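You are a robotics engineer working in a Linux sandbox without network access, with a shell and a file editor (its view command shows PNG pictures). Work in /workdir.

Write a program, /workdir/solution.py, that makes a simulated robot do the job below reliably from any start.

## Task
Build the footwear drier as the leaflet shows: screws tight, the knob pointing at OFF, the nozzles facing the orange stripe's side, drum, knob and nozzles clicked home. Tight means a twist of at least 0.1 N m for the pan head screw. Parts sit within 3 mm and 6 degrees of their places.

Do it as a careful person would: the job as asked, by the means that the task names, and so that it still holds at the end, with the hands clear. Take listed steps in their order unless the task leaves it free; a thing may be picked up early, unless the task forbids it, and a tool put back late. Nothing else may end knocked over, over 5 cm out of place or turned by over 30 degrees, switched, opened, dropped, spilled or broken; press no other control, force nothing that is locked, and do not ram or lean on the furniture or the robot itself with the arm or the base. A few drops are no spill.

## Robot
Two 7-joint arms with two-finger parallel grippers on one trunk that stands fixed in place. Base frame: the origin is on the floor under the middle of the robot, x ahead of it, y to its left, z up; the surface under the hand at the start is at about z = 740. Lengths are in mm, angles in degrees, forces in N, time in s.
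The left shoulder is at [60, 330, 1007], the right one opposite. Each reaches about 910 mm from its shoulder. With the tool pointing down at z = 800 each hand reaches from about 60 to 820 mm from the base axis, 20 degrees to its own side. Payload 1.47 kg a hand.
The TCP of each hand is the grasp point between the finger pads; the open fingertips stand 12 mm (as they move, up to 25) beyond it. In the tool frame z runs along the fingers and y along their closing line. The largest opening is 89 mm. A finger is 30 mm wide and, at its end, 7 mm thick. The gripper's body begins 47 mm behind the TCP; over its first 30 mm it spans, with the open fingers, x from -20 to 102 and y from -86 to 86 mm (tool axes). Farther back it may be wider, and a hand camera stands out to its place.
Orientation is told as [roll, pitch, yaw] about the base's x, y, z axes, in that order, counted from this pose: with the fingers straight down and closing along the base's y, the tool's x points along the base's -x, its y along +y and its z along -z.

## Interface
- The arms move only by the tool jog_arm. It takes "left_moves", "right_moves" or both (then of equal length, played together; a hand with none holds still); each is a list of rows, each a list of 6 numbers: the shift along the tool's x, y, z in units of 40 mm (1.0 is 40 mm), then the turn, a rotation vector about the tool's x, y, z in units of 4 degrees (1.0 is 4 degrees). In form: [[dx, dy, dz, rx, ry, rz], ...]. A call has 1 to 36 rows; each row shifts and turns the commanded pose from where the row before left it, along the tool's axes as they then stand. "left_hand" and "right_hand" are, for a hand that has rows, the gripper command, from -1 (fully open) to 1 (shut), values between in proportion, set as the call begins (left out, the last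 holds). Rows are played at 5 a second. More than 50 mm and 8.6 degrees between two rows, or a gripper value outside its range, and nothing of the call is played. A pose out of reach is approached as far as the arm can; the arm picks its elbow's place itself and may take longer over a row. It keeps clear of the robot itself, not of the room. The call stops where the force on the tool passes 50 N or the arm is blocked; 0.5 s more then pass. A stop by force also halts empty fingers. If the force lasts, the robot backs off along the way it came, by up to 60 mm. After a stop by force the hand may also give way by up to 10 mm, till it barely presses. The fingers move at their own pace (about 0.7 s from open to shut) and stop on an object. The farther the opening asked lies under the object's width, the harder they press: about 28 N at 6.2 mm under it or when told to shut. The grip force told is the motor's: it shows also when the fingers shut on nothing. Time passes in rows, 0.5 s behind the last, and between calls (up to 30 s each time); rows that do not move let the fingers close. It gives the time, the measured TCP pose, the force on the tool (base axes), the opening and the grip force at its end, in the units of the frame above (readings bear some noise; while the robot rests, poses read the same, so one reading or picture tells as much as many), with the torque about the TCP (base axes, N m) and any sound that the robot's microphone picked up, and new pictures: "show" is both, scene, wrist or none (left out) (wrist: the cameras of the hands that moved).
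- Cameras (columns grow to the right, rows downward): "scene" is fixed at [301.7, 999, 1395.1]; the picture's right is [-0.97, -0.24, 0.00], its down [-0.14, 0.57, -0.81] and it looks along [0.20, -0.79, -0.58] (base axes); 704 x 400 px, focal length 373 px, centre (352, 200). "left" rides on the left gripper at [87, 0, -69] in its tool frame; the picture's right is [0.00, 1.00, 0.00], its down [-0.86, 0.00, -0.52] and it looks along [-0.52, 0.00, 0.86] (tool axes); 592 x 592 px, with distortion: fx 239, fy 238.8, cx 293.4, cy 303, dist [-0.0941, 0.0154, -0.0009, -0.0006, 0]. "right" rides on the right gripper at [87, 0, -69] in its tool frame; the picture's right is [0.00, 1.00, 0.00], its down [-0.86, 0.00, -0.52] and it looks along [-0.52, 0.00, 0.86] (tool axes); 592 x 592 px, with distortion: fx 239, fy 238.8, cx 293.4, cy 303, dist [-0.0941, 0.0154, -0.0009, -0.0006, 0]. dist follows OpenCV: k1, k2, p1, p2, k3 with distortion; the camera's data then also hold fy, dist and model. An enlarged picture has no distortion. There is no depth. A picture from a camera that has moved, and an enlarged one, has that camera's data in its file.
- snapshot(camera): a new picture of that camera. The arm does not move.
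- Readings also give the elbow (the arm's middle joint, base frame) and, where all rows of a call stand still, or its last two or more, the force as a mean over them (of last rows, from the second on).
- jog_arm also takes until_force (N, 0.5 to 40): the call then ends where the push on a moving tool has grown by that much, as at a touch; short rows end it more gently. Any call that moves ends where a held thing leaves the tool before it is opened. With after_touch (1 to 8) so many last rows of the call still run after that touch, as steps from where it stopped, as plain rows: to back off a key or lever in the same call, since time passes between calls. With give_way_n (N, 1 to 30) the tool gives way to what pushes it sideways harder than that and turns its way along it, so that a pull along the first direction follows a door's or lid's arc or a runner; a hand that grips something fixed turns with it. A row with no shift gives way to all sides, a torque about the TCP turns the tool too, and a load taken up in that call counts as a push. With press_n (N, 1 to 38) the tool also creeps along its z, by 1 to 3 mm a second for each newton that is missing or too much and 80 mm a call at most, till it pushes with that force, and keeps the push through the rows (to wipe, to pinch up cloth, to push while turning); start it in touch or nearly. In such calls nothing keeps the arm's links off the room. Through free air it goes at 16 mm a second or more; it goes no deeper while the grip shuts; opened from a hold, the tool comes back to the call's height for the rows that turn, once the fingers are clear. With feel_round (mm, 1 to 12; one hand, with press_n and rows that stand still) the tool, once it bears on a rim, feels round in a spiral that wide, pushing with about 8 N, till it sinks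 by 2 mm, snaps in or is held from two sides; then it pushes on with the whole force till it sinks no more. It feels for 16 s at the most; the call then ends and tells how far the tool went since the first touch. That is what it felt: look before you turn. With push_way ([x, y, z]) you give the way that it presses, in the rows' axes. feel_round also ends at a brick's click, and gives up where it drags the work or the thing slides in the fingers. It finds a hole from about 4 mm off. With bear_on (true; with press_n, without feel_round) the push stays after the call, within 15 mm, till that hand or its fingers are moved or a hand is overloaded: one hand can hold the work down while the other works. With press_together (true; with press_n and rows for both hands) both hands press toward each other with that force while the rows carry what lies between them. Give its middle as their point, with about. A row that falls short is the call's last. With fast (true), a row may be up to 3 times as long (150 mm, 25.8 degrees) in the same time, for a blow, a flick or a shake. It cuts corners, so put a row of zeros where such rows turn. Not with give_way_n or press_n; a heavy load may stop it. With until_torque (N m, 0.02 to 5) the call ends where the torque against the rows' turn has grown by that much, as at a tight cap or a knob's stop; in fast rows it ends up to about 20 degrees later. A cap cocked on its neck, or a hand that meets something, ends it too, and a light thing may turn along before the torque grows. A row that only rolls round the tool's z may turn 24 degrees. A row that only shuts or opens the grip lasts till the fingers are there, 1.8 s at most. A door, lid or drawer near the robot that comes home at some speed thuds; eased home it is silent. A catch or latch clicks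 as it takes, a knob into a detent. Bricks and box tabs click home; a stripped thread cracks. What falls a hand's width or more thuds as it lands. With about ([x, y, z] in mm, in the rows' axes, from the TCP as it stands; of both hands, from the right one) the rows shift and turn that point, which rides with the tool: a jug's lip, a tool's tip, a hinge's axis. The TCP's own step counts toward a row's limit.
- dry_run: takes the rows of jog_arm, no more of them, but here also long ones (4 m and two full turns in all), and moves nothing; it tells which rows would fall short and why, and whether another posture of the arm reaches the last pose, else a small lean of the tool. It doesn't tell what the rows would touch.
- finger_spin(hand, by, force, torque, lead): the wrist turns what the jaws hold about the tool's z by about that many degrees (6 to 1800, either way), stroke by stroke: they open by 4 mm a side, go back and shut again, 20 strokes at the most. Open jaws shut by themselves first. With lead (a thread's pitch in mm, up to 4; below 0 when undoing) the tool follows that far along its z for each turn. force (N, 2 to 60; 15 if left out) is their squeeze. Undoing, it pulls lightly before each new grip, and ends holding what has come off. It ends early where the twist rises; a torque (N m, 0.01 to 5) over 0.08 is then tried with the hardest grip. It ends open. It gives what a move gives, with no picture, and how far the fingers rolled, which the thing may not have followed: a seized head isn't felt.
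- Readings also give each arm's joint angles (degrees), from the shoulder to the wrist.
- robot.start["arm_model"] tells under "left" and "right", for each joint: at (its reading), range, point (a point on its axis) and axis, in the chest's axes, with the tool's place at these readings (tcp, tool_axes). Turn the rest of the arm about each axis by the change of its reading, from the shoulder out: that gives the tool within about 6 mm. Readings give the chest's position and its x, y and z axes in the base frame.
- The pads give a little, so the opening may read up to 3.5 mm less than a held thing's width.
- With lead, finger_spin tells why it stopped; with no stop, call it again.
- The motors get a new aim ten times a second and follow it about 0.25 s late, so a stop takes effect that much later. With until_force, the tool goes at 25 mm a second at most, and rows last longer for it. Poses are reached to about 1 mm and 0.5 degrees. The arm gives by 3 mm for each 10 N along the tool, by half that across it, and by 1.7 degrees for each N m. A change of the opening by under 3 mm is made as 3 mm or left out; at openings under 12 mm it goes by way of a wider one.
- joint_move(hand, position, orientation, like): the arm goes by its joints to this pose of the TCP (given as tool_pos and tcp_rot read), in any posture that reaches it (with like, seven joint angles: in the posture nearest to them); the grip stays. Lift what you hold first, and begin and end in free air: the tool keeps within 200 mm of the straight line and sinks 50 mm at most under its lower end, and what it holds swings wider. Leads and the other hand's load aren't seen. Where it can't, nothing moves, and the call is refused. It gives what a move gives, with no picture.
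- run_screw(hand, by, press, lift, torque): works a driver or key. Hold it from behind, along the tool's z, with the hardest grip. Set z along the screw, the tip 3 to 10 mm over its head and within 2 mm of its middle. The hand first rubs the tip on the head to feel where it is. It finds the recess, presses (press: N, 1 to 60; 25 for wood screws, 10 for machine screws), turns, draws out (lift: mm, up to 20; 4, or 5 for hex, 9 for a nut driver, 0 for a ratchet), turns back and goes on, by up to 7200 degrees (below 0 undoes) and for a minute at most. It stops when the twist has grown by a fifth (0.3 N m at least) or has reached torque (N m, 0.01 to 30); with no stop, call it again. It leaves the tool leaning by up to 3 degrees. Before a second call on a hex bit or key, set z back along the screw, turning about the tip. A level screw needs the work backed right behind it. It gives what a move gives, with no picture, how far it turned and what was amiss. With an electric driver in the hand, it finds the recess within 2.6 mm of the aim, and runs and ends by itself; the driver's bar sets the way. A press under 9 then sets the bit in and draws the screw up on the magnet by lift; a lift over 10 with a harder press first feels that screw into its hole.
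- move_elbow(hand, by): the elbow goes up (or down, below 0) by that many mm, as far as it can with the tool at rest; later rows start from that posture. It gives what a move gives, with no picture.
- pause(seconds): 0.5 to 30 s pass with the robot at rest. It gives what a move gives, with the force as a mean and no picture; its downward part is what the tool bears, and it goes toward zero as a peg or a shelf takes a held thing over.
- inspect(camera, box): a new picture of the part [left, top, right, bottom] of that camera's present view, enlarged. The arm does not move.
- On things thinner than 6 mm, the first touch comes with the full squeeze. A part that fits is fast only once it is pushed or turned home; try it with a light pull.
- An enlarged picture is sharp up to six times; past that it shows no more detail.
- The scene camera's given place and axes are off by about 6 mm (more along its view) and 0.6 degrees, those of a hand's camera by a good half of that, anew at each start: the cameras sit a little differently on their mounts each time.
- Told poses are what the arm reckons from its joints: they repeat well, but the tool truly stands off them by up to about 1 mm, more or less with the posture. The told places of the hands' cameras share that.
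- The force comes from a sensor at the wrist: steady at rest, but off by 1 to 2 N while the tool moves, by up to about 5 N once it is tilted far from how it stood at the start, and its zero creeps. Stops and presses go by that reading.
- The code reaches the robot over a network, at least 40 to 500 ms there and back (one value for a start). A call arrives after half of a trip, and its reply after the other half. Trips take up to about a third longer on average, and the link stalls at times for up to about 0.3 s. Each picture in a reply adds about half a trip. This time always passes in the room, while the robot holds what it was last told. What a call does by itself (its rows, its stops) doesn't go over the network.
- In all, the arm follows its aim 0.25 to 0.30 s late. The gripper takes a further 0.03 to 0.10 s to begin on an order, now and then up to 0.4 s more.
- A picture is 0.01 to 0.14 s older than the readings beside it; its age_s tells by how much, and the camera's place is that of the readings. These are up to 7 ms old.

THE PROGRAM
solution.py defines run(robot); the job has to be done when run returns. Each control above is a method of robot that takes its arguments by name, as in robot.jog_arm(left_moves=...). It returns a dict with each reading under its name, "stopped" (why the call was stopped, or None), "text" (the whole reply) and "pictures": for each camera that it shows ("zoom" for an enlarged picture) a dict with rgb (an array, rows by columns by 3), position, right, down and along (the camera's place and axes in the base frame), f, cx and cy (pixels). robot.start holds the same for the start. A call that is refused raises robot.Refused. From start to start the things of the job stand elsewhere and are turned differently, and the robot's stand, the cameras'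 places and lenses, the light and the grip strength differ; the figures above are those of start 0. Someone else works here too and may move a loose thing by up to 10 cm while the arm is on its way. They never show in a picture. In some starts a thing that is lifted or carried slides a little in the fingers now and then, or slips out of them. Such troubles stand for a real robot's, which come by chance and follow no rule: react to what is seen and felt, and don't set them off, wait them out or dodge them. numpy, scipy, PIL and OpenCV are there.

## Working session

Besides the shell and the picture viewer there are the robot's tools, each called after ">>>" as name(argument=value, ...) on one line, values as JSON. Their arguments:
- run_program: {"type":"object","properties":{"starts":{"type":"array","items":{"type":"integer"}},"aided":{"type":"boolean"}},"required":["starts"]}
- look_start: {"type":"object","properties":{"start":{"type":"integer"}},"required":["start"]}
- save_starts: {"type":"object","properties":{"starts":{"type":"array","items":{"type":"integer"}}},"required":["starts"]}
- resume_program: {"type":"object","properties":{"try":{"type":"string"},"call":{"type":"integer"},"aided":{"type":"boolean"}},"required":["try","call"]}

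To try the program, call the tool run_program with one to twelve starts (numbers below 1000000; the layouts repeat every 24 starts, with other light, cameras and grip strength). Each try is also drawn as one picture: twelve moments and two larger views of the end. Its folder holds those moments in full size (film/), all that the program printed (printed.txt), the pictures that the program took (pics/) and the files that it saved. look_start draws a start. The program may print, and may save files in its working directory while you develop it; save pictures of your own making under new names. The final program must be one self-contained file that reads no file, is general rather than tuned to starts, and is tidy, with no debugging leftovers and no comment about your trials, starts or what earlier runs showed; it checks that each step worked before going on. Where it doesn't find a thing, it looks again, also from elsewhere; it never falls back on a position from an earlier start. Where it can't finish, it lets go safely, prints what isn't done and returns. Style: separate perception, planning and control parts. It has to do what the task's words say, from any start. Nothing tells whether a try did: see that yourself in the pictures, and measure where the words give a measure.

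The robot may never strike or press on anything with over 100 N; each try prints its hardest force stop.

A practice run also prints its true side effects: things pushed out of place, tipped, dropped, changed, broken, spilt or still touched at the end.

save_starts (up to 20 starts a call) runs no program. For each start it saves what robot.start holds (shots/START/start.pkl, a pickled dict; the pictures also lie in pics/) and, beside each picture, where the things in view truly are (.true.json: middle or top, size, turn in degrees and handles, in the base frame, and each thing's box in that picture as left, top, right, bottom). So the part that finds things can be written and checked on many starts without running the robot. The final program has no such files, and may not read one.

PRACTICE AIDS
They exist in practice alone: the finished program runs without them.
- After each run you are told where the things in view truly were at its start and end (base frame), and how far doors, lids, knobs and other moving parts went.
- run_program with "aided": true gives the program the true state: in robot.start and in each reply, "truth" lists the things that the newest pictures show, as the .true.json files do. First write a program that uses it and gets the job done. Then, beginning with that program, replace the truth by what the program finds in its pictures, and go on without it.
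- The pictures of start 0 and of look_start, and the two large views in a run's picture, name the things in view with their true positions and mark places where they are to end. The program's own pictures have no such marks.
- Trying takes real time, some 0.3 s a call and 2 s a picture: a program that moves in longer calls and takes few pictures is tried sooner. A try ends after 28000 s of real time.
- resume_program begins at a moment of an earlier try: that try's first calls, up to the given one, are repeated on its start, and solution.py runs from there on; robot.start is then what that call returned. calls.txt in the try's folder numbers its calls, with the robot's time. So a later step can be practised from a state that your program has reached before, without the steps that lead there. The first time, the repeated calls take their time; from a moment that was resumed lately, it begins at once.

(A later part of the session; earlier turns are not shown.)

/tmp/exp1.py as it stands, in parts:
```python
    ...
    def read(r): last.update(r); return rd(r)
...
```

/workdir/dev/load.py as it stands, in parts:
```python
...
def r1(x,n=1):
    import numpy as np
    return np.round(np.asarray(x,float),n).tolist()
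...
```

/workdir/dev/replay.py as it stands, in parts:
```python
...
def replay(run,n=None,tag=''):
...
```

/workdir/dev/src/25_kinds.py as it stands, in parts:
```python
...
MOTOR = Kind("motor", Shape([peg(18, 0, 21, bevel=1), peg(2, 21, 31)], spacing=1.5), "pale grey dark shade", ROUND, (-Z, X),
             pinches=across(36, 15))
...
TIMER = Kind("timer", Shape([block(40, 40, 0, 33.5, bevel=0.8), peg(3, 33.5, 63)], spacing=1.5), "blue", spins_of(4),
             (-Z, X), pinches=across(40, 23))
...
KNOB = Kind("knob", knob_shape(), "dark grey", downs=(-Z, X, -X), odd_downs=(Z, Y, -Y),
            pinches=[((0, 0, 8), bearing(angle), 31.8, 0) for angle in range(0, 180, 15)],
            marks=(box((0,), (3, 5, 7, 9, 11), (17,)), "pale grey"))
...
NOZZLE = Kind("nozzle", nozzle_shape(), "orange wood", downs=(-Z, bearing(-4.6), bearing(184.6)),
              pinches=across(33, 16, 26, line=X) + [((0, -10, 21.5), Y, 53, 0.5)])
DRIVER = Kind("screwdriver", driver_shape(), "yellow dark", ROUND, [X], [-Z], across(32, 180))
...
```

View /tmp/v.png

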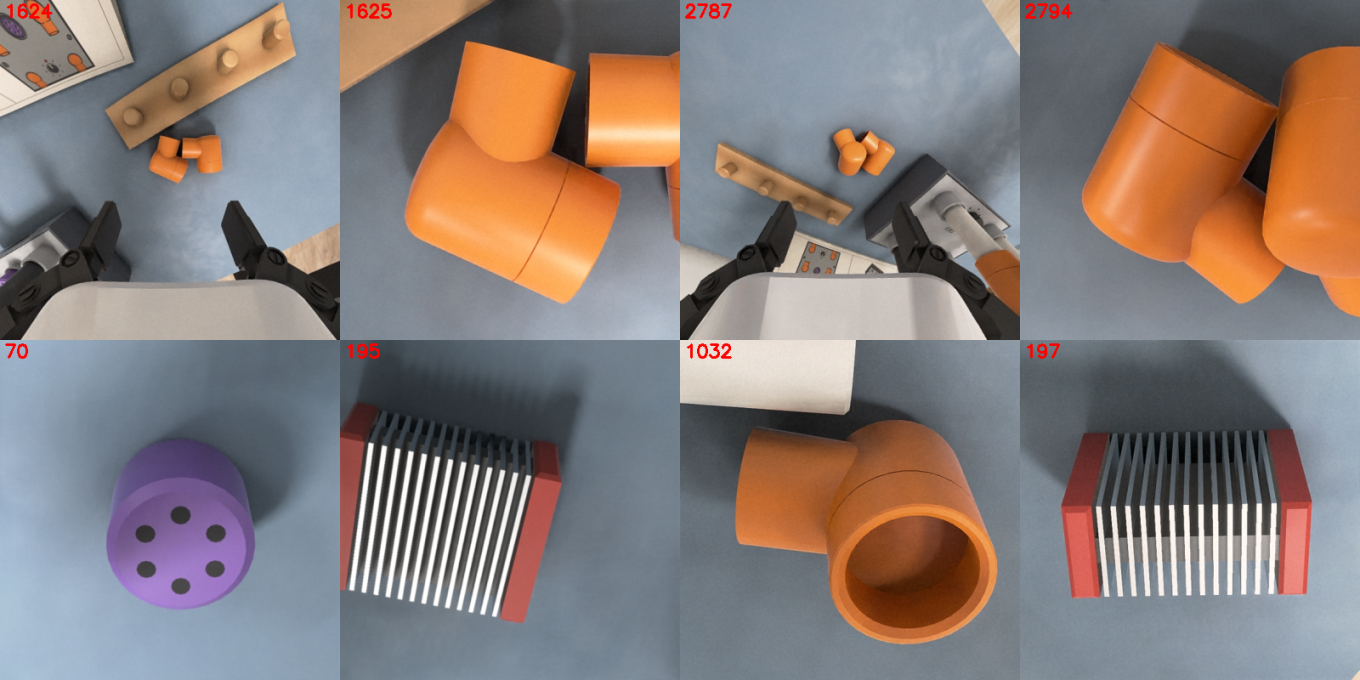

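```bash
cd /workdir; nproc; free -g | head -2; grep -h -A1 UNWIND runs/031_start*/log.txt | head -6 | cut -c1-120; cat dev/edit.py dev/load.py dev/build.sh; cat > /tmp/a.py <<'E'
exec(open('/workdir/dev/replay.py').read())
for K in (NOZZLE,TIMER,MOTOR,KNOB,DRIVER):
    h=ConvexHull(K.shape.corners); out=[]
    for eq,s in zip(h.equations,h.simplices):
        p=K.heart-(eq[:3]@K.heart+eq[3])*eq[:3]; a,b,c=h.points[s]
        w=np.linalg.lstsq(np.c_[b-a,c-a],p-a,rcond=None)[0]
        if w.min()>-0.02 and w.sum()<1.02: out.append((*eq[:3].round(2),round(-(eq[:3]@K.heart+eq[3]),1)))
    print(K.name,r1(K.heart),round(K.shape.radius),sorted(set((float(a),float(b),float(c),float(d)) for a,b,c,d in out if K is NOZZLE or abs(b)<.12 and a>=0)))
E
python /tmp/a.py
```

```text
2
               total        used        free      shared  buff/cache   available
Mem:               3           0           3           0           0           3
import glob
def _files(p): return [p] if '/' in p else glob.glob('/workdir/dev/src/'+p+'*')+sorted(glob.glob('/workdir/dev/src/*.py'))
def _find(p,a):
    for f in _files(p):
        s=open(f).read()
        if s.count(a)==1: return f,s
        if s.count(a)>1: break
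    print('EDIT FAILED',p,s.count(a),repr(a[:150])); return None,None
def edit(p,*pairs):
    for a,b in pairs:
        f,s=_find(p,a)
        if f: open(f,'w').write(s.replace(a,b))
def cut(p,start,end,new):
    f,s=_find(p,start)
    if not f: return
    a=s.index(start); b=s.find(end,a+1) if end else len(s)
    if b<0: return print('CUT END FAILED',repr(end))
    open(f,'w').write(s[:a]+new+s[b:])
import os
os.environ['OPENBLAS_NUM_THREADS']='1'
import glob,pickle,sys,time
def source(upto='99'):
    return [f for f in sorted(glob.glob('/workdir/dev/src/*.py')) if os.path.basename(f)[:2]<=upto]
def load(g,upto='99'):
    for f in source(upto): exec(compile(open(f).read(),f,'exec'),g)
def survey(n):
    import cv2
    d=pickle.load(open(f'/workdir/data/survey{n}.pkl','rb'))
    for v in d['views']+d['fingers']: v['rgb']=cv2.imdecode(v['rgb'],1)
    T={}
    for t in d['truth']: T[(t['name'],round(t['centre'][0]/8),round(t['centre'][1]/8))]=t
    d['truth']=list(T.values())
    return d
def r1(x,n=1):
    import numpy as np
    return np.round(np.asarray(x,float),n).tolist()
def overlay(view,bodies,colour=(255,0,0),scale=1,img=None,others=()):
    import cv2,numpy as np
    if img is None: img=cv2.resize(view.rgb,None,fx=scale,fy=scale,interpolation=cv2.INTER_CUBIC)
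    for b in bodies:
        e=np.linalg.inv(b.pose)@np.r_[view.eye,1]
        p,_=b.shape.outline(e[:3]); w=p@b.pose[:3,:3].T+b.pose[:3,3]
        w=w[view.sees(w,[b,*others])]
        for u,v in (view.project(w)+.5)*scale-.5: cv2.circle(img,(int(round(u*4)),int(round(v*4))),3,colour,-1,cv2.LINE_AA,2)
    return img
def save(ims,cols,name='/tmp/v.png'):
    import numpy as np
    from PIL import Image
    ims=list(ims)
    while len(ims)%cols: ims.append(np.zeros_like(ims[0]))
    Image.fromarray(np.vstack([np.hstack(ims[i:i+cols]) for i in range(0,len(ims),cols)])).save(name)
#!/bin/bash
# build.sh [extra files]: concatenates the sources (and development hooks) into solution.py
cd /workdir; cat dev/src/*.py "$@" > solution.py; python3 -m py_compile solution.py && wc -l solution.py
nozzle [-0.0, -7.4, 23.9] 36 [(-1.0, -0.09, -0.0, 15.8), (-0.27, 0.01, 0.96, 23.1), (-0.24, -0.72, -0.66, 22.9), (-0.1, 1.0, -0.0, 23.7), (-0.07, -0.73, -0.68, 22.9), (-0.04, 0.05, 1.0, 22.6), (0.0, -0.98, 0.19, 28.1), (0.0, 0.0, -1.0, 23.9), (-0.0, 0.05, 1.0, 22.6), (0.04, 0.05, 1.0, 22.6), (0.07, -0.73, -0.68, 22.9), (0.1, 1.0, 0.0, 23.7), (0.24, -0.72, -0.66, 22.9), (0.27, 0.01, 0.96, 23.1), (1.0, -0.09, -0.0, 15.8)]
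timer [0.0, 0.1, 18.8] 42 [(0.0, 0.0, -1.0, 18.8), (0.0, -0.0, 1.0, 44.2), (1.0, -0.0, 0.0, 20.0)]
motor [-0.1, -0.0, 11.2] 24 [(0.0, 0.0, -1.0, 11.2), (0.0, -0.0, 1.0, 19.8), (0.55, -0.05, 0.83, 17.6), (0.55, 0.05, 0.83, 17.6), (1.0, -0.1, 0.0, 18.0), (1.0, 0.1, -0.0, 18.0)]
knob [-0.1, -0.0, 9.1] 18 [(0.0, 0.0, -1.0, 9.1), (-0.0, 0.0, 1.0, 7.6), (0.96, -0.09, 0.25, 16.1), (0.96, 0.09, 0.25, 16.1), (1.0, -0.1, 0.0, 15.9), (1.0, 0.1, -0.0, 15.9)]
screwdriver [-0.0, -0.0, 144.7] 103 [(-0.0, 0.0, -1.0, 144.7), (0.0, -0.0, 1.0, 60.3), (0.99, -0.1, -0.07, 15.9), (0.99, 0.1, -0.07, 15.9)]
```

```bash
cd /workdir; wc -l dev/src/*; cat dev/build.sh; cat dev/src/10_geometry* dev/src/20_models*
```

```text
   285 dev/src/10_geometry.py
   135 dev/src/20_models.py
   122 dev/src/25_kinds.py
   216 dev/src/30_fit.py
   265 dev/src/35_search.py
   176 dev/src/40_world.py
   440 dev/src/50_planning.py
   147 dev/src/60_control.py
   449 dev/src/65_skills.py
   187 dev/src/70_job.py
  2422 total
#!/bin/bash
# build.sh [extra files]: concatenates the sources (and development hooks) into solution.py
cd /workdir; cat dev/src/*.py "$@" > solution.py; python3 -m py_compile solution.py && wc -l solution.py
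"""Builds the footwear drier that the leaflet shows.

Lengths are in mm, angles in degrees, forces in N. A pose is a 4 x 4 matrix in the robot's base frame.

The file has five parts:
  GEOMETRY    poses, convex solids, and the shapes of the parts and of the gripper
  PERCEPTION  finds those shapes in pictures and keeps a model of the table top
  PLANNING    arm kinematics, collision tests, and the choice of grips, views and free places
  CONTROL     the robot's calls: moving, looking, gripping, pressing
  JOB         the leaflet's steps, each with its check
"""
import collections
import contextlib
import copy
import functools
import itertools

import cv2
import numpy as np
from scipy.spatial import ConvexHull, cKDTree
from scipy.spatial.transform import Rotation

cv2.setNumThreads(1)


# ======================================================================================================
# GEOMETRY
# ======================================================================================================

X, Y, Z = np.eye(3)
inv = np.linalg.inv
norm = np.linalg.norm


def unit(vector):
    vector = np.asarray(vector, float)
    return vector / np.maximum(norm(vector, axis=-1, keepdims=True), 1e-12)


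def frame(axes=np.eye(3), origin=(0, 0, 0)):
    pose = np.eye(4)
    pose[:3, :3], pose[:3, 3] = axes, origin
    return pose


def shift(x=0.0, y=0.0, z=0.0):
    return frame(origin=(x, y, z))


def turn(axis, degrees):
    return frame(Rotation.from_rotvec(np.radians(degrees) * unit(axis)).as_matrix())


def about(point, motion):
    """The same motion, with its turn made about the given point."""
    return shift(*point) @ motion @ shift(*-np.asarray(point, float))


def carry(pose, points):
    return points @ pose[:3, :3].T + pose[:3, 3]


def carry_all(poses, points):
    """The points as each of the poses carries them."""
    return points @ poses[:, :3, :3].transpose(0, 2, 1) + poses[:, None, :3, 3]


def moved(poses, shifts):
    """The poses, each moved by its own shift."""
    poses = poses + np.zeros(np.shape(shifts)[:-1] + (4, 4))
    poses[..., :3, 3] += shifts
    return poses


def shifted(poses, shifts):
    """Each of the poses moved by each of the shifts."""
    return moved(poses, shifts[:, None]).reshape(-1, 4, 4)


def twist_of(pose):
    """Shift (mm) and rotation vector (degrees) of a pose."""
    return np.r_[pose[:3, 3], np.degrees(Rotation.from_matrix(pose[:3, :3]).as_rotvec())]


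def pose_of(twist):
    return frame(Rotation.from_rotvec(np.radians(twist[3:])).as_matrix(), twist[:3])


def between(start, end, share):
    """The pose that lies this share of the way along the straight line from start to end."""
    return start @ pose_of(twist_of(inv(start) @ end) * share)


def gap(a, b):
    """Distance and angle between two poses."""
    twist = twist_of(inv(a) @ b)
    return norm(twist[:3]), norm(twist[3:])


def angle_between(a, b):
    return np.degrees(np.arccos(np.clip(unit(a) @ unit(b), -1, 1)))


def swing(a, b):
    """The smallest turn that takes direction a to direction b."""
    axis = np.cross(a, b)
    if norm(axis) < 1e-9:
        axis = np.cross(a, X if abs(unit(a)[0]) < 0.9 else Y)
    return turn(axis, angle_between(a, b))


def heading(direction):
    return np.degrees(np.arctan2(direction[1], direction[0]))


def bearing(degrees):
    return np.array([np.cos(np.radians(degrees)), np.sin(np.radians(degrees)), 0.0])


def wrap(degrees):
    return (degrees + 180) % 360 - 180


def lathe(*profile, at=(0, 0), sides=32):
    """Corners of a round body about an upright axis, from (radius, height) pairs."""
    ring = np.array([bearing(360 * k / sides) for k in range(sides)])
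    return np.vstack([ring * radius + (*at, height) for radius, height in profile])


def slab(*profile, at=(0, 0)):
    """Corners of an oblong body, from (length, width, height) triples."""
    ring = np.array([(1, 1, 0), (-1, 1, 0), (-1, -1, 0), (1, -1, 0)]) / 2
    return np.vstack([ring * (length, width, 0) + (*at, height) for length, width, height in profile])


def along_lines(starts, ends, spacing):
    """Points spread over straight lines, and the index of each point's line."""
    counts = np.maximum(1, np.round(norm(ends - starts, axis=1) / spacing)).astype(int)
    line = np.repeat(np.arange(len(starts)), counts)
    share = (np.arange(counts.sum()) - (np.cumsum(counts) - counts)[line] + 0.5) / counts[line]
    return starts[line] + share[:, None] * (ends - starts)[line], line


class Solid:
    """A convex body, which may have a convex cavity. Sharp ones show their creases."""

    def __init__(self, corners, cavity=None, sharp=True):
        self.hull = ConvexHull(corners)
        self.corners = corners[self.hull.vertices]
        self.planes = np.unique(np.round(self.hull.equations, 5), axis=0)
        self.sharp = sharp
        self.cavity = None if cavity is None else Solid(cavity)
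        self.centre = (corners.min(0) + corners.max(0)) / 2
        self.radius = norm(corners - self.centre, axis=1).max()

    def distance(self, points):
        """How far points lie outside the body (a lower bound); below zero inside."""
        outside = (points @ self.planes[:, :3].T + self.planes[:, 3]).max(1)
        return outside if self.cavity is None else np.maximum(outside, -self.cavity.distance(points))

    def _crossing(self, eye, points, grown):
        """The stretch of each ray from the eye (0) to a point (1) that lies within the convex hull."""
        first = self.planes[:, :3] @ eye + self.planes[:, 3] - grown
        slope = (points - eye) @ self.planes[:, :3].T
        slope[np.abs(slope) < 1e-9] = 1e-9
        at = -first / slope
        return np.where(slope < 0, at, 0).max(1), np.where(slope > 0, at, 9).min(1)

    def hides(self, eye, points, slack):
        """Which points the body hides from the eye; the last stretch (slack) of each ray does not count."""
        rays = points - eye
        lengths = norm(rays, axis=1)
        nearest = np.clip(rays @ (self.centre - eye) / lengths ** 2, 0, 1)
        close = np.flatnonzero(norm(eye + nearest[:, None] * rays - self.centre, axis=1) < self.radius)
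        hidden = np.zeros(len(points), bool)
        if len(close):
            enter, leave = self._crossing(eye, points[close], -0.2)
            leave = np.minimum(leave, 1 - slack / lengths[close])
            hit = enter < leave
            if self.cavity is not None:
                free_from, free_to = self.cavity._crossing(eye, points[close], 0.2)
                hit &= (enter < free_from) | (leave > free_to)
            hidden[close] = hit
        return hidden

    def edges(self, spacing):
        """Rows of: a point on an edge, the edge's direction, and the normals of the two faces that meet there."""
        hull = self.hull
        face, corner = np.nonzero(hull.neighbors > np.arange(len(hull.neighbors))[:, None])
        one, other = hull.equations[face, :3], hull.equations[hull.neighbors[face, corner], :3]
        starts = hull.points[hull.simplices[face, (corner + 1) % 3]]
        ends = hull.points[hull.simplices[face, (corner + 2) % 3]]
        real = (one * other).sum(1) < 0.99999
        points, line = along_lines(starts[real], ends[real], spacing)
        return np.c_[points, unit(ends - starts)[real][line], one[real][line], other[real][line]]

    def frame_points(self):
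        return np.vstack([self.corners, self.edges(25)[:, :3]])

    def skin(self, spacing):
        """Points spread evenly over the surface."""
        pieces = []
        for a, b, c in self.hull.points[self.hull.simplices]:
            count = int(np.ceil(2 * max(norm(b - a), norm(c - a), norm(c - b)) / spacing))
            i, j = np.nonzero(np.add.outer(np.arange(count + 1), np.arange(count + 1)) <= count)
            pieces.append(a + np.outer(i / count, b - a) + np.outer(j / count, c - a))
        points = np.vstack(pieces)
        points = points[np.unique(np.round(points / spacing), axis=0, return_index=True)[1]]
        if self.cavity is not None:
            points = np.vstack([points, self.cavity.skin(spacing)])
            points = points[self.distance(points) < 0.05]
        return points


class Shape:
    """Solids that make up one thing, with the closed lines (rims, marks) that show on them."""

    def __init__(self, solids, lines=(), spacing=2.0):
        self.solids, self.spacing = solids, spacing
        self.corners = np.vstack([solid.corners for solid in solids] or lines)
        self.centre = (self.corners.min(0) + self.corners.max(0)) / 2
        self.radius = norm(self.corners - self.centre, axis=1).max()
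        edges = [solid.edges(spacing) for solid in solids]
        creases = [solid.sharp & ((e[:, 6:9] * e[:, 9:]).sum(1) < 0.9) for solid, e in zip(solids, edges)]
        for loop in lines:
            ends = np.roll(loop, -1, axis=0)
            points, line = along_lines(loop, ends, spacing)
            edges.append(np.c_[points, unit(ends - loop)[line], np.zeros((len(points), 6))])
            creases.append(np.ones(len(points), bool))
        self.edges, self.creases = np.vstack(edges), np.concatenate(creases)

    def skin(self):
        points = np.vstack([solid.skin(1.5 * self.spacing) for solid in self.solids])
        return np.random.default_rng(0).permutation(points[self.distance(points) > -0.3])

    def distance(self, points):
        return np.min([solid.distance(points) for solid in self.solids], axis=0)

    def outline(self, eye):
        """Points and directions of the edges that face the eye: creases and the silhouette."""
        toward = eye - self.edges[:, :3]
        one, other = (toward * self.edges[:, 6:9]).sum(1) >= 0, (toward * self.edges[:, 9:]).sum(1) >= 0
        shown = (one != other) | (self.creases & one)
        return self.edges[shown, :3], self.edges[shown, 3:6]


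class Body:
    """A shape at a pose."""

    def __init__(self, shape, pose):
        self.shape, self.pose = shape, pose

    @property
    def centre(self):
        return carry(self.pose, self.shape.centre)

    def skin(self):
        return carry(self.pose, self.shape.skin)

    def depth_of(self, points):
        """How deep the points lie in the body; below zero outside."""
        local = carry(inv(self.pose), points)
        depth = self.shape.radius - norm(local - self.shape.centre, axis=1)
        near = depth > -20
        depth[near] = -self.shape.distance(local[near])
        return depth

    def hides(self, eye, points, slack=1.5):
        back = inv(self.pose)
        eye, points = carry(back, eye), carry(back, points)
        rays = points - eye
        nearest = np.clip(rays @ (self.shape.centre - eye) / (rays * rays).sum(1), 0, 1)
        hidden = np.zeros(len(points), bool)
        close = np.flatnonzero(norm(eye + nearest[:, None] * rays - self.shape.centre, axis=1) < self.shape.radius)
        for solid in self.shape.solids:
            if not len(close):
                break
            hit = solid.hides(eye, points[close], slack)
            hidden[close[hit]] = True
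            close = close[~hit]
        return hidden


# ---- The shapes. Each has its origin under its middle; the drier's front (the orange stripe) is toward -y. ----

TABLE = 740.0                                   # height of the table top
FLOOR, LEDGE = 8.0, 52.0                        # heights of the case's floor and of the posts that bear the plate
SOCKETS = [(x, y) for y in (50, -50) for x in (-70, 70)]
SCREW_HOLES = [(-96, 0), (96, 0)]
HOLSTER = (28, 33)                              # the hole in the jig's post, in which the screwdriver stands


def box(xs, ys, zs):
    return np.array(list(itertools.product(xs, ys, zs)), float)


def tube(outer, inner, low, high, at=(0, 0)):
    return Solid(lathe((outer, low), (outer, high), at=at), lathe((inner, low - 1), (inner, high + 1), at=at))


def block(length, width, low, high, at=(0, 0), bevel=0.0):
    top = [(length - 2 * bevel, width - 2 * bevel, high)] if bevel else []
    return Solid(slab((length, width, low), (length, width, high - bevel), *top, at=at))


def peg(radius, low, high, at=(0, 0), bevel=0.0):
    top = [(radius - bevel, high)] if bevel else []
    return Solid(lathe((radius, low), (radius, high - bevel), *top, at=at))


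def case_shape():
    pockets = [(23.2, 51.2, 22, (-58, 0)), (23.2, 51.2, 22, (58, 0)), (41.2, 41.2, 17, (0, -48)),
               (71.2, 9.2, 22.5, (0, 60))]
    solids = [Solid(slab((220, 170, 0), (220, 170, 59)), slab((212, 162, FLOOR), (212, 162, 60))),
              tube(22, 18.6, FLOOR, 15.5, (0, 12))]
    lines = [slab((214.5, 164.5, 59)), lathe((19.8, 15.5), at=(0, 12))]
    for length, width, top, at in pockets:
        solids.append(Solid(slab((length + 6, width + 6, FLOOR), (length + 6, width + 6, top), at=at),
                            slab((length, width, 0), (length, width, 60), at=at)))
        lines.append(slab((length + 2.4, width + 2.4, top), at=at))
    for at in SCREW_HOLES:
        solids.append(tube(7.5, 3.2, FLOOR, LEDGE, at))
        lines.append(lathe((3.2, LEDGE), at=at))
    solids += [block(9, 9, FLOOR, LEDGE, (x, y)) for x in (-101.5, 101.5) for y in (-76.5, 76.5)]
    return Shape(solids, lines)


def plate_shape():
    solids = [block(211, 161, 0, 6), tube(19, 15.6, 6, 14.7, (0, 45))]
    lines = [lathe((16.8, 14.7), at=(0, 45)), lathe((5, 6), at=(0, -48)), lathe((3, 6), at=(0, -25))]
    for at in SOCKETS:
        solids.append(tube(18.5, 13.4, 6, 30, at))
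        lines.append(lathe((14.8, 30), at=at))
    return Shape(solids, lines + [lathe((3.5, 6), at=at) for at in SCREW_HOLES])


def pipe_shape(length):
    wall = Solid(lathe((12, 0), (13, 1), (13, length - 1), (12, length)), lathe((10, -1), (10, length + 1)))
    return Shape([wall], [lathe((10, 0)), lathe((10, length))])


SPOUT = shift(z=28) @ turn(X, 79)


def nozzle_shape():
    shoulder = [(10.4 + 6.1 * np.cos(a), 38.6 + 6.1 * np.sin(a)) for a in np.radians([0, 20, 40, 60, 75])]
    cap = Solid(lathe((16.5, 0), *shoulder, (7.4, 45.8), (1, 46.2)), lathe((13.4, -1), (13.4, 14)))
    spout = Solid(carry(SPOUT, lathe((12.5, 0), (13.4, 34.5))), carry(SPOUT, lathe((11, 24), (11, 36))))
    return Shape([cap, spout], [lathe((16.5, 13.8)), lathe((13.9, 0)), carry(SPOUT, lathe((11, 34.5)))], 1.5)


def drum_shape():
    cup = Solid(lathe((26, 0), (26, 17)), lathe((21, 2.7), (21, 18)))
    return Shape([cup, peg(7, 2.7, 17)], [lathe((21, 17))], 1.5)


def heater_shape():
    fins = Solid(slab((22, 37, 0), (22, 37, 39)), sharp=False)
    return Shape([fins] + [block(22, 6.5, 0, 40, (0, y)) for y in (-21.75, 21.75)], spacing=1.5)


def knob_shape():
    """Its pointer points along y."""
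    return Shape([peg(15.9, 0, 12), peg(15, 12, 16.7, bevel=1.3)], [slab((3.5, 13, 17), at=(0, 7))], 1.0)


def screw_shape():
    return Shape([Solid(lathe((2.2, 0), (2.8, 0.7), (2.8, 16))), peg(5.5, 16, 20, bevel=1)], spacing=0.7)


def jig_shape():
    post = Solid(slab((34, 33.5, 11.5), (34, 33.5, 84.5), at=HOLSTER), lathe((4, 11.5), (4, 86), at=HOLSTER))
    holes = [lathe((3.5, 19.7), at=(-28.5, y)) for y in (-30, 10)]
    return Shape([block(95, 110, 0, 11.5), block(38, 80, 11.5, 19.7, (-28.5, -10)), post], holes)


def driver_shape():
    """The screwdriver stands on its tip."""
    return Shape([Solid(lathe((0.8, 0), (3, 4), (3, 102))),
                  Solid(lathe((6, 102), (11.5, 105), (13.5, 110), (13, 126))),
                  Solid(lathe((13, 126), (15.5, 140), (16.8, 155), (16.8, 188.5))),
                  Solid(lathe((16.8, 188.5), (16.6, 196), (14.5, 201), (9, 204), (3, 205)))])


def easel_shape():
    board = np.array([(x + back, y, z) for x, z in ((0, 0), (152, 272)) for y in (-212, 212) for back in (0, 4)])
    return Shape([Solid(board)], spacing=5.0)


def both_sides(*parts):
    return [Solid(corners * (1, side, 1)) for corners in parts for side in (1, -1)]


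def finger_outline(opening):
    """The edges of the wide open fingers that the hand's camera sees best, in the tool's frame."""
    edges = [((-15.1, 0, 7), (-15.1, 0, -25)), ((-12, 0, 9.7), (13, 0, 9.7)), ((-12, 0, -27.4), (11, 0, -27.4)),
             ((15.15, 2.6, 8.85), (15.15, 6.2, 8.85)), ((15.15, 7.1, 8), (15.15, 7.1, 1)),
             ((7.95, 13.45, -6), (7.95, 13.45, -22)), ((-10, 1.85, -27.8), (10, 1.85, -27.8))]
    return Shape([], [(np.array(edge) + (0, opening / 2, 0)) * (1, side, 1) for edge in edges for side in (1, -1)], 1.0)


@functools.cache
def hand_shape(opening):
    """The room that the gripper takes, in the tool's frame: finger ends, their links, and the body."""
    half, tip = opening / 2, fingertip(opening)
    knee = np.interp(opening, (0, 89), (59, 87)), np.interp(opening, (0, 89), (-42, -70))
    link = (half + 3, tip - 45), (half + 18, tip - 39), (half + 34, tip - 58), knee, (knee[0], -90), (15, -75)
    fingers = both_sides(box((-15.6, 15.6), (half, half + 7), (tip - 40, tip)),
                         box((-8.5, 8.5), (half + 7, half + 14.5), (tip - 40, tip - 7)),
                         box((-15, 15), (half + 1, half + 18), (tip - 51, tip - 38)),
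                         np.array([(x, y, z) for x in (-10, 10) for y, z in link]))
    body = np.vstack([box((-22, 22), (-52, 52), (-47,)), box((-38, 38), (-52, 52), (-85, -160))])
    return Shape(fingers + [Solid(body)], spacing=10)


def fingertip(opening):
    """How far the fingertips stand beyond the TCP."""
    return np.sqrt(55 ** 2 - (opening / 2 - 8.9) ** 2) - 30
```

```bash
cd /workdir; cat dev/src/25_kinds* dev/src/30_fit*
```

```text
class Kind:
    """What is known of one sort of thing.

    colours   the colour labels that it mostly shows; also, those that it shows here and there
    spins     the turns that leave it as it is
    downs     its directions that point down where it can be set on the table; odd_downs, where else it may rest
    pinches   where fingers can take it: (point between them, their closing line, width, cost)
    decks     the heights of its flat tops, on which other things may lie
    marks     points on or beside it that show other colours, and these colours
    """

    def __init__(self, name, shape, colours, spins=(np.eye(4),), downs=(-Z,), odd_downs=(), pinches=(), decks=(),
                 marks=None, also=""):
        self.name, self.shape, self.colours, self.also = name, shape, colours.split(), also.split()
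        self.spins, self.pinches, self.decks, self.marks = np.array(spins), pinches, decks, marks
        self.heart, self.height = shape.skin.mean(0), shape.corners[:, 2].max()
        self.stands = [self._rests(down) for down in downs]
        self.rests = np.vstack(self.stands + [self._rests(down) for down in odd_downs])

    def _rests(self, down):
        """The poses in which it rests with that direction down and its heart over the origin, at every heading."""
        rest = swing(down, -Z)
        rest = shift(*-carry(rest, self.heart)[:2], -carry(rest, self.shape.corners)[:, 2].min()) @ rest
        alike = sum(np.allclose(spin[:3, :3] @ down, down) for spin in self.spins)
        return np.array([turn(Z, yaw) @ rest for yaw in np.arange(0, 360 / alike - 1, 15)])

    def is_at_rest(self, pose):
        """Whether the pose is tilted like one in which the thing rests on level ground."""
        return ((pose @ self.spins)[:, 2, :3] @ self.rests[:, 2, :3].T).max() > np.cos(np.radians(8))

    def turned_like(self, pose, other):
        """Of the poses that look the same as the given one, the one that is turned most like the other."""
        poses = pose @ self.spins
        pose = poses[np.argmax((poses[:, :3, :3] * other[:3, :3]).sum((1, 2)))]
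        return pose @ turn(Z, twist_of(inv(pose) @ other)[5]) if len(self.spins) >= len(ROUND) else pose


def spins_of(count):
    return [turn(Z, 360 * k / count) for k in range(count)]


def across(width, *heights, line=Y, cost=0.0):
    return [((0, 0, height), line, width, cost) for height in heights]


def pipe_kind(name, length, colours):
    spins = [spin @ about((0, 0, length / 2), turn(X, flip)) for flip in (0, 180) for spin in ROUND]
    return Kind(name, pipe_shape(length), colours, spins, odd_downs=[X], also="dark",
                pinches=across(26, length - 20) + across(26, length - 8, length - 45, cost=0.4))


ROUND = spins_of(24)
CASE = Kind("case", case_shape(), "dark grey", decks=[FLOOR], also="pale", pinches=[
    *(((x, y, 48), Y, 4, 0) for x in (-60, 0, 60) for y in (-83, 83)),
    *(((x, y, 48), X, 4, 0) for x in (-108, 108) for y in (-40, 40))])
PLATE = Kind("plate", plate_shape(), "pale grey", decks=[6], also="dark red",
             pinches=[((0, 45, 11), Y, 38, 0)] + [((x, y, 20), unit((x, y, 0)), 37, 3.0) for x, y in SOCKETS])
MOTOR = Kind("motor", Shape([peg(18, 0, 21, bevel=1), peg(2, 21, 31)], spacing=1.5), "pale grey dark shade", ROUND, (-Z, X),
             pinches=across(36, 15))
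DRUM = Kind("drum", drum_shape(), "yellow", ROUND, (-Z, X, Z), pinches=across(52, 9))
HEATER = Kind("heater", heater_shape(), "red grey dark pale shade", spins_of(2), (-Z, X, Y),
              pinches=across(50, 28) + across(22, 28, line=X, cost=0.3), marks=(box((-7, 7), (-22, 22), (5, 20, 35)), "red"))
FILTER = Kind("filter", Shape([block(70, 8, 0, 41, bevel=1)], spacing=1.5), "green pale grey", spins_of(2), (-Z, Y),
              pinches=across(70, 29, line=X) + across(8, 31, cost=0.3), marks=(box((-33, 0, 33), (0,), (3, 20, 39)), "green"))
TIMER = Kind("timer", Shape([block(40, 40, 0, 33.5, bevel=0.8), peg(3, 33.5, 63)], spacing=1.5), "blue", spins_of(4),
             (-Z, X), pinches=across(40, 23))
POD = Kind("pod", Shape([peg(15, 0, 24, bevel=2)], spacing=1.5), "purple", ROUND, (-Z, X), [Z], across(30, 17))
KNOB = Kind("knob", knob_shape(), "dark grey", downs=(-Z, X, -X), odd_downs=(Z, Y, -Y),
            pinches=[((0, 0, 8), bearing(angle), 31.8, 0) for angle in range(0, 180, 15)],
            marks=(box((0,), (3, 5, 7, 9, 11), (17,)), "pale grey"))
SCREW_DOWN = unit((1, 0, -0.19))                # a screw lies on the rims of its head and of its tip
SCREW = Kind("screw", screw_shape(), "grey dark pale shade", ROUND, [SCREW_DOWN], (-Z, Z), across(11, 18) + [
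    ((-0.8, 0, 11), turn(SCREW_DOWN, skew)[:3, 1], width, 3.0)
    for skew, width in ((30, 16), (60, 20), (90, 20), (120, 20), (150, 16))])
PIPES = LONG_PIPE, SHORT_PIPE = pipe_kind("long pipe", 160, "dark"), pipe_kind("short pipe", 100, "pale grey")
NOZZLE = Kind("nozzle", nozzle_shape(), "orange wood", downs=(-Z, bearing(-4.6), bearing(184.6)),
              pinches=across(33, 16, 26, line=X) + [((0, -10, 21.5), Y, 53, 0.5)])
DRIVER = Kind("screwdriver", driver_shape(), "yellow dark", ROUND, [X], [-Z], across(32, 180))
JIG = Kind("jig", jig_shape(), "wood orange", decks=[11.5, 19.7], also="pale red yellow")
RACK = Kind("rack", Shape([block(250, 60, 0, 10)] + [peg(9, 10, 32, (x, 0), 2) for x in (-96, -32, 32, 96)]),
            "wood orange", spins_of(2), decks=[10])
EASEL = Kind("leaflet", easel_shape(), "pale grey", also="dark table blue purple red green yellow wood orange", marks=(np.vstack([
    box((-10, -30), np.linspace(-200, 200, 9), (0,)), box((0, 10, 20), (-240, -224, 224, 240), (0,))]), "table shade"))
EASEL.rests = np.array([turn(Z, yaw) @ EASEL.rests[0] for yaw in range(-40, 41, 8)])      # it faces the robot

LEANING = (*PIPES, DRIVER)                      # these have play in their seats
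INVENTORY = [EASEL, CASE, PLATE, RACK, JIG, DRIVER, *[LONG_PIPE] * 2, *[SHORT_PIPE] * 2, *[NOZZLE] * 4, *[HEATER] * 2,
             FILTER, TIMER, DRUM, POD, MOTOR, KNOB, *[SCREW] * 2]


class Thing(Body):
    """A thing of the job. One that is built in, or held, rides on its base."""

    def __init__(self, kind):
        self.kind, self.shape = kind, kind.shape
        self.base, self.local, self.found = None, None, False
        self.fast = False                       # whether it has been clicked or screwed home

    @property
    def pose(self):
        return self.local if self.base is None else self.base.pose @ self.local

    @pose.setter
    def pose(self, pose):
        self.local = pose if self.base is None else inv(self.base.pose) @ pose

    @property
    def heart(self):
        return carry(self.pose, self.kind.heart)

    def ride_on(self, base):
        pose = self.pose
        self.base = base
        self.pose = pose

    def corners(self):
        return carry(self.pose, self.shape.corners)

    def rides_on(self, other):
        return self is other or (isinstance(self.base, Thing) and self.base.rides_on(other))
# ======================================================================================================
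# PERCEPTION
# ======================================================================================================

class View:
    """A picture with its camera's pose, and the bodies (the hand) that screen parts of it."""

    def __init__(self, picture, pose, screens=()):
        self.rgb = np.ascontiguousarray(picture["rgb"], np.uint8)
        self.pose, self.screens = pose, list(screens)
        self.focal = float(picture["f"]), float(picture.get("fy", picture["f"]))
        self.middle = float(picture["cx"]), float(picture["cy"])
        self.lens = [float(term) for term in picture.get("dist", ())]
        self.size = self.rgb.shape[1::-1]
        self.labels = None

    @property
    def eye(self):
        return self.pose[:3, 3]

    def depth(self, points):
        return (points - self.eye) @ self.pose[:3, 2]

    def _image_of(self, points, precision):
        """Columns, rows and depths of points."""
        back = inv(self.pose).astype(precision)
        x, y, depth = back[:3, :3] @ points.reshape(-1, 3).astype(precision, copy=False).T + back[:3, 3:]
        scale = 1 / np.maximum(depth, 1e-3)
        x, y = np.clip(x * scale, -4, 4), np.clip(y * scale, -4, 4)
        if any(self.lens):
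            k1, k2, p1, p2, k3 = self.lens
            r2 = x * x + y * y
            radial = 1 + r2 * (k1 + r2 * (k2 + r2 * k3)) + 2 * p2 * x + 2 * p1 * y
            x, y = x * radial + p2 * r2, y * radial + p1 * r2
        return x * self.focal[0] + self.middle[0], y * self.focal[1] + self.middle[1], depth

    def _within(self, columns, rows, depths, border):
        return ((columns > border) & (columns < self.size[0] - 1 - border) & (depths > 20)
                & (rows > border) & (rows < self.size[1] - 1 - border))

    def project(self, points):
        return np.stack(self._image_of(points, float)[:2], -1).reshape(points.shape[:-1] + (2,))

    def frames(self, points, border=3):
        return self._within(*self._image_of(points, np.float32), border).reshape(points.shape[:-1])

    def sample(self, image, points):
        """The image's values where the points show; zero outside the picture."""
        columns, rows, depths = self._image_of(points, np.float32)
        inside = self._within(columns, rows, depths, 0)
        index = ((rows + 0.5).astype(np.int32) * self.size[0] + (columns + 0.5).astype(np.int32)) * inside
        values = image.reshape((-1,) + image.shape[2:])[index]
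        values[~inside] = 0
        return values.reshape(points.shape[:-1] + image.shape[2:])

    def sees(self, points, bodies=()):
        """Which points lie in the picture and are hidden neither by the bodies nor by the hands."""
        seen = self.frames(points)
        for body in (*self.screens, *bodies):
            if seen.any():
                seen[seen] = ~body.hides(self.eye, points[seen])
        return seen


class EdgeProbe:
    """The picture's contrast across each visible edge point of a body, within reach (mm) of that point."""

    SAMPLES = 20
    MOST_POINTS = 900

    def __init__(self, body, view, others, reach):
        points, directions = body.shape.outline(carry(inv(body.pose), view.eye))
        seen = np.flatnonzero(view.frames(carry(body.pose, points)))
        seen = seen[::1 + len(seen) // (2 * self.MOST_POINTS)]
        seen = seen[view.sees(carry(body.pose, points[seen]), [body, *others])]
        world, ways = carry(body.pose, points[seen]), directions[seen] @ body.pose[:3, :3].T
        scale = view.focal[0] / np.maximum(view.depth(world), 1)
        along = view.project(world + 0.1 * ways) - view.project(world)
        usable = norm(along, axis=1) > 0.03 * scale
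        self.view, self.points, self.scale = view, points[seen][usable], scale[usable]
        self.pixels, along = view.project(world[usable]), unit(along[usable])
        self.across = along[:, ::-1] * (1, -1)
        self.step = np.maximum(0.7, reach * self.scale / self.SAMPLES)
        self.contrast = self._contrast(along) if len(self.points) else np.zeros((0, 2 * self.SAMPLES + 1))
        c = self.contrast
        self.peaks = np.zeros_like(c)
        self.peaks[:, 1:-1] = ((c[:, 1:-1] > c[:, :-2]) & (c[:, 1:-1] >= c[:, 2:])) * c[:, 1:-1] ** 2 / (
            c[:, 1:-1] ** 2 + 6.0 ** 2)
        ticks = np.arange(-self.SAMPLES, self.SAMPLES + 1.0) + np.zeros_like(c)
        ticks[:, 1:-1] += np.clip((c[:, :-2] - c[:, 2:]) / np.minimum(
            2 * (c[:, :-2] - 2 * c[:, 1:-1] + c[:, 2:]), -1e-6), -0.5, 0.5)
        self.places = ticks * (self.step / self.scale)[:, None]

    def _contrast(self, along):
        ticks = np.arange(-self.SAMPLES - 1, self.SAMPLES + 2)
        line = self.pixels[:, None] + (self.step[:, None] * ticks)[..., None] * self.across[:, None]
        low, high = np.maximum(line.min((0, 1)) - 5, 0).astype(int), (line.max((0, 1)) + 6).astype(int)
        image = self.view.rgb[low[1]:high[1], low[0]:high[0]].astype(np.float32)
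        image = cv2.GaussianBlur(image, (0, 0), max(0.6, 0.5 * np.median(self.step)))
        colours = 0
        for side in (-1.5, 0, 1.5):
            at = (line + side * along[:, None] - low).astype(np.float32)
            colours = colours + cv2.remap(image, at[..., 0], at[..., 1], cv2.INTER_LINEAR,
                                          borderMode=cv2.BORDER_REPLICATE) / 3
        return norm(colours[:, 2:] - colours[:, :-2], axis=2) / np.sqrt(np.maximum(self.step, 1))[:, None]

    def offsets(self, pose):
        """How far (mm) each point has moved across its edge when the body stands at this pose."""
        moved = self.view.project(carry(pose, self.points)) - self.pixels
        return (moved * self.across).sum(1) / self.scale

    def slopes(self, pose, pivot):
        """The change of the offsets with a twist of the body about the pivot."""
        world = carry(pose, self.points)
        here = self.view.project(world)
        slope = np.stack([((self.view.project(world + 0.1 * axis) - here) * self.across).sum(1)
                          for axis in np.eye(3)], 1) * 10 / self.scale[:, None]
        return np.c_[slope, np.radians(np.cross(world - pivot, slope))]

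    def match(self, pose, width):
        """For each point the distance to the likeliest edge, and the trust in that edge."""
        misses = self.places - self.offsets(pose)[:, None]
        width = np.maximum(width, 0.9 / self.scale)[:, None]
        trust = self.peaks * np.exp(-0.5 * (misses / width) ** 2)
        best = np.arange(len(trust)), trust.argmax(1)
        return misses[best], trust[best]

    def scores(self, offsets, width):
        """For rows of offsets: how well the moved points lie on edges, summed over the points."""
        spread = np.maximum(width * self.scale / self.step, 1.0)[:, None]
        near = self.peaks.copy()
        for ticks in range(1, 7):
            fade = np.exp(-0.5 * (ticks / spread) ** 2)
            near[:, ticks:] = np.maximum(near[:, ticks:], self.peaks[:, :-ticks] * fade)
            near[:, :-ticks] = np.maximum(near[:, :-ticks], self.peaks[:, ticks:] * fade)
        ticks = np.clip(np.rint(offsets * self.scale / self.step) + self.SAMPLES, 0, 2 * self.SAMPLES).astype(int)
        return near[np.arange(len(near)), ticks].sum(1)


GUESSES = np.vstack([np.zeros(6), np.random.default_rng(0).normal(size=(1500, 6))])


def probe_all(body, riders, pose, views, others, reach):
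    """Probes of a body at a new pose, and of the riders that go along with it; their points count in its frame."""
    parts, probes = [Body(part.shape, pose @ inv(body.pose) @ part.pose) for part in (body, *riders)], []
    for part, view in itertools.product(parts, views):
        probe = EdgeProbe(part, view, [other for other in (*parts, *others) if other is not part], reach)
        if len(probe.points):
            probe.points = carry(inv(pose) @ part.pose, probe.points)
            probes.append(probe)
    return probes


def fit(body, views, leeway, others=(), axes=np.eye(3), pivot=None, blur=0.3, riders=(), fewest=12):
    """Moves the body so that its edges, and those of its riders, lie on the edges in the pictures.

    The leeway tells how far it may be off in shift and turn, along the given axes through the pivot; the blur,
    how truly the shape is drawn (mm). Returns the new pose and its support: the share of the edge points that
    the pictures bear out, or zero if too few are in view.
    """
    pivot = body.centre if pivot is None else pivot
    leeway = np.asarray(leeway, float)
    basis = np.kron(np.eye(2), axes) * leeway
    stray = max(*leeway[:3], np.radians(leeway[3:].max()) * body.shape.radius)
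    state, pose = np.zeros(6), body.pose
    for reach, widths in ((max(2.5 * stray, 2.0), np.geomspace(max(stray / 3, 0.6), 0.6, 3)), (2.0, (0.5, 0.4, 0.3))):
        probes = probe_all(body, riders, pose, views, others, reach)
        count = sum(len(probe.points) for probe in probes)
        if count < fewest:
            return body.pose, 0.0
        slopes = [probe.slopes(pose, pivot + basis[:3] @ state) @ basis for probe in probes]
        if pose is body.pose:
            scores = sum(probe.scores(GUESSES @ slope.T, widths[0]) for probe, slope in zip(probes, slopes))
            state = GUESSES[np.argmax(scores / count - 0.004 * (GUESSES ** 2).sum(1))].copy()
        slopes = np.vstack(slopes)
        for width in np.repeat(widths, 3):
            pose = about(pivot, pose_of(basis @ state)) @ body.pose
            misses, trust = np.hstack([probe.match(pose, width) for probe in probes])
            weighted = slopes.T * trust * min(1.0, 25 / count) / blur ** 2
            state += np.linalg.solve(weighted @ slopes + np.eye(6), weighted @ misses - state)
        pose = about(pivot, pose_of(basis @ state)) @ body.pose
    return pose, float(np.hstack([probe.match(pose, 0.35)[1] for probe in probes]).mean())


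def fit_mount(views, mount, opening):
    """Corrects a camera's place on the hand, and its views, by where they show the wide open fingers."""
    in_hand = [copy.copy(view) for view in views]
    for view in in_hand:
        view.pose, view.screens = mount, []
    fingers = fit(Body(finger_outline(opening), np.eye(4)), in_hand, (4, 4, 4, 0.01, 0.01, 0.01), blur=0.15)[0]
    for view in views:
        view.pose = view.pose @ inv(mount) @ inv(fingers) @ mount
    return inv(fingers) @ mount


def fit_tilt(bodies, views, pivot):
    """The turn of a camera, about a point in its own frame, that makes its views of standing bodies agree."""
    leeway = np.r_[np.tile((6, 6, 1.0, 1e-3, 1e-3, 2), len(bodies)), 0.4, 0.4, 0.4]
    state, cameras = np.zeros(len(leeway)), [view.pose for view in views]
    poses = [body.pose for body in bodies]
    for reach, widths in ((6.0, (2.5, 1.5, 1.0)), (3.0, (1.0, 0.7, 0.5))):
        probes = [(index, EdgeProbe(Body(body.shape, poses[index]), view, (), reach))
                  for index, body in enumerate(bodies) for view in views]
        slopes = np.vstack([np.c_[np.kron(np.eye(len(bodies))[index], probe.slopes(poses[index], bodies[index].centre)),
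                                  -probe.slopes(poses[index], carry(probe.view.pose, pivot))[:, 3:]
                                  @ probe.view.pose[:3, :3]] for index, probe in probes]) * leeway
        for width in np.repeat(widths, 3):
            misses, trust = np.hstack([probe.match(poses[index], width) for index, probe in probes])
            weighted = slopes.T * trust * 200 / max(len(trust), 200) / 0.4 ** 2
            state += np.linalg.solve(weighted @ slopes + np.eye(len(state)), weighted @ misses - state)
            twists = (state * leeway)[:-3].reshape(-1, 6)
            poses = [about(body.centre, pose_of(twist)) @ body.pose for body, twist in zip(bodies, twists)]
            tilt = about(pivot, pose_of(np.r_[0, 0, 0, (state * leeway)[-3:]]))
            for view, camera in zip(views, cameras):
                view.pose = camera @ tilt
    return tilt
```

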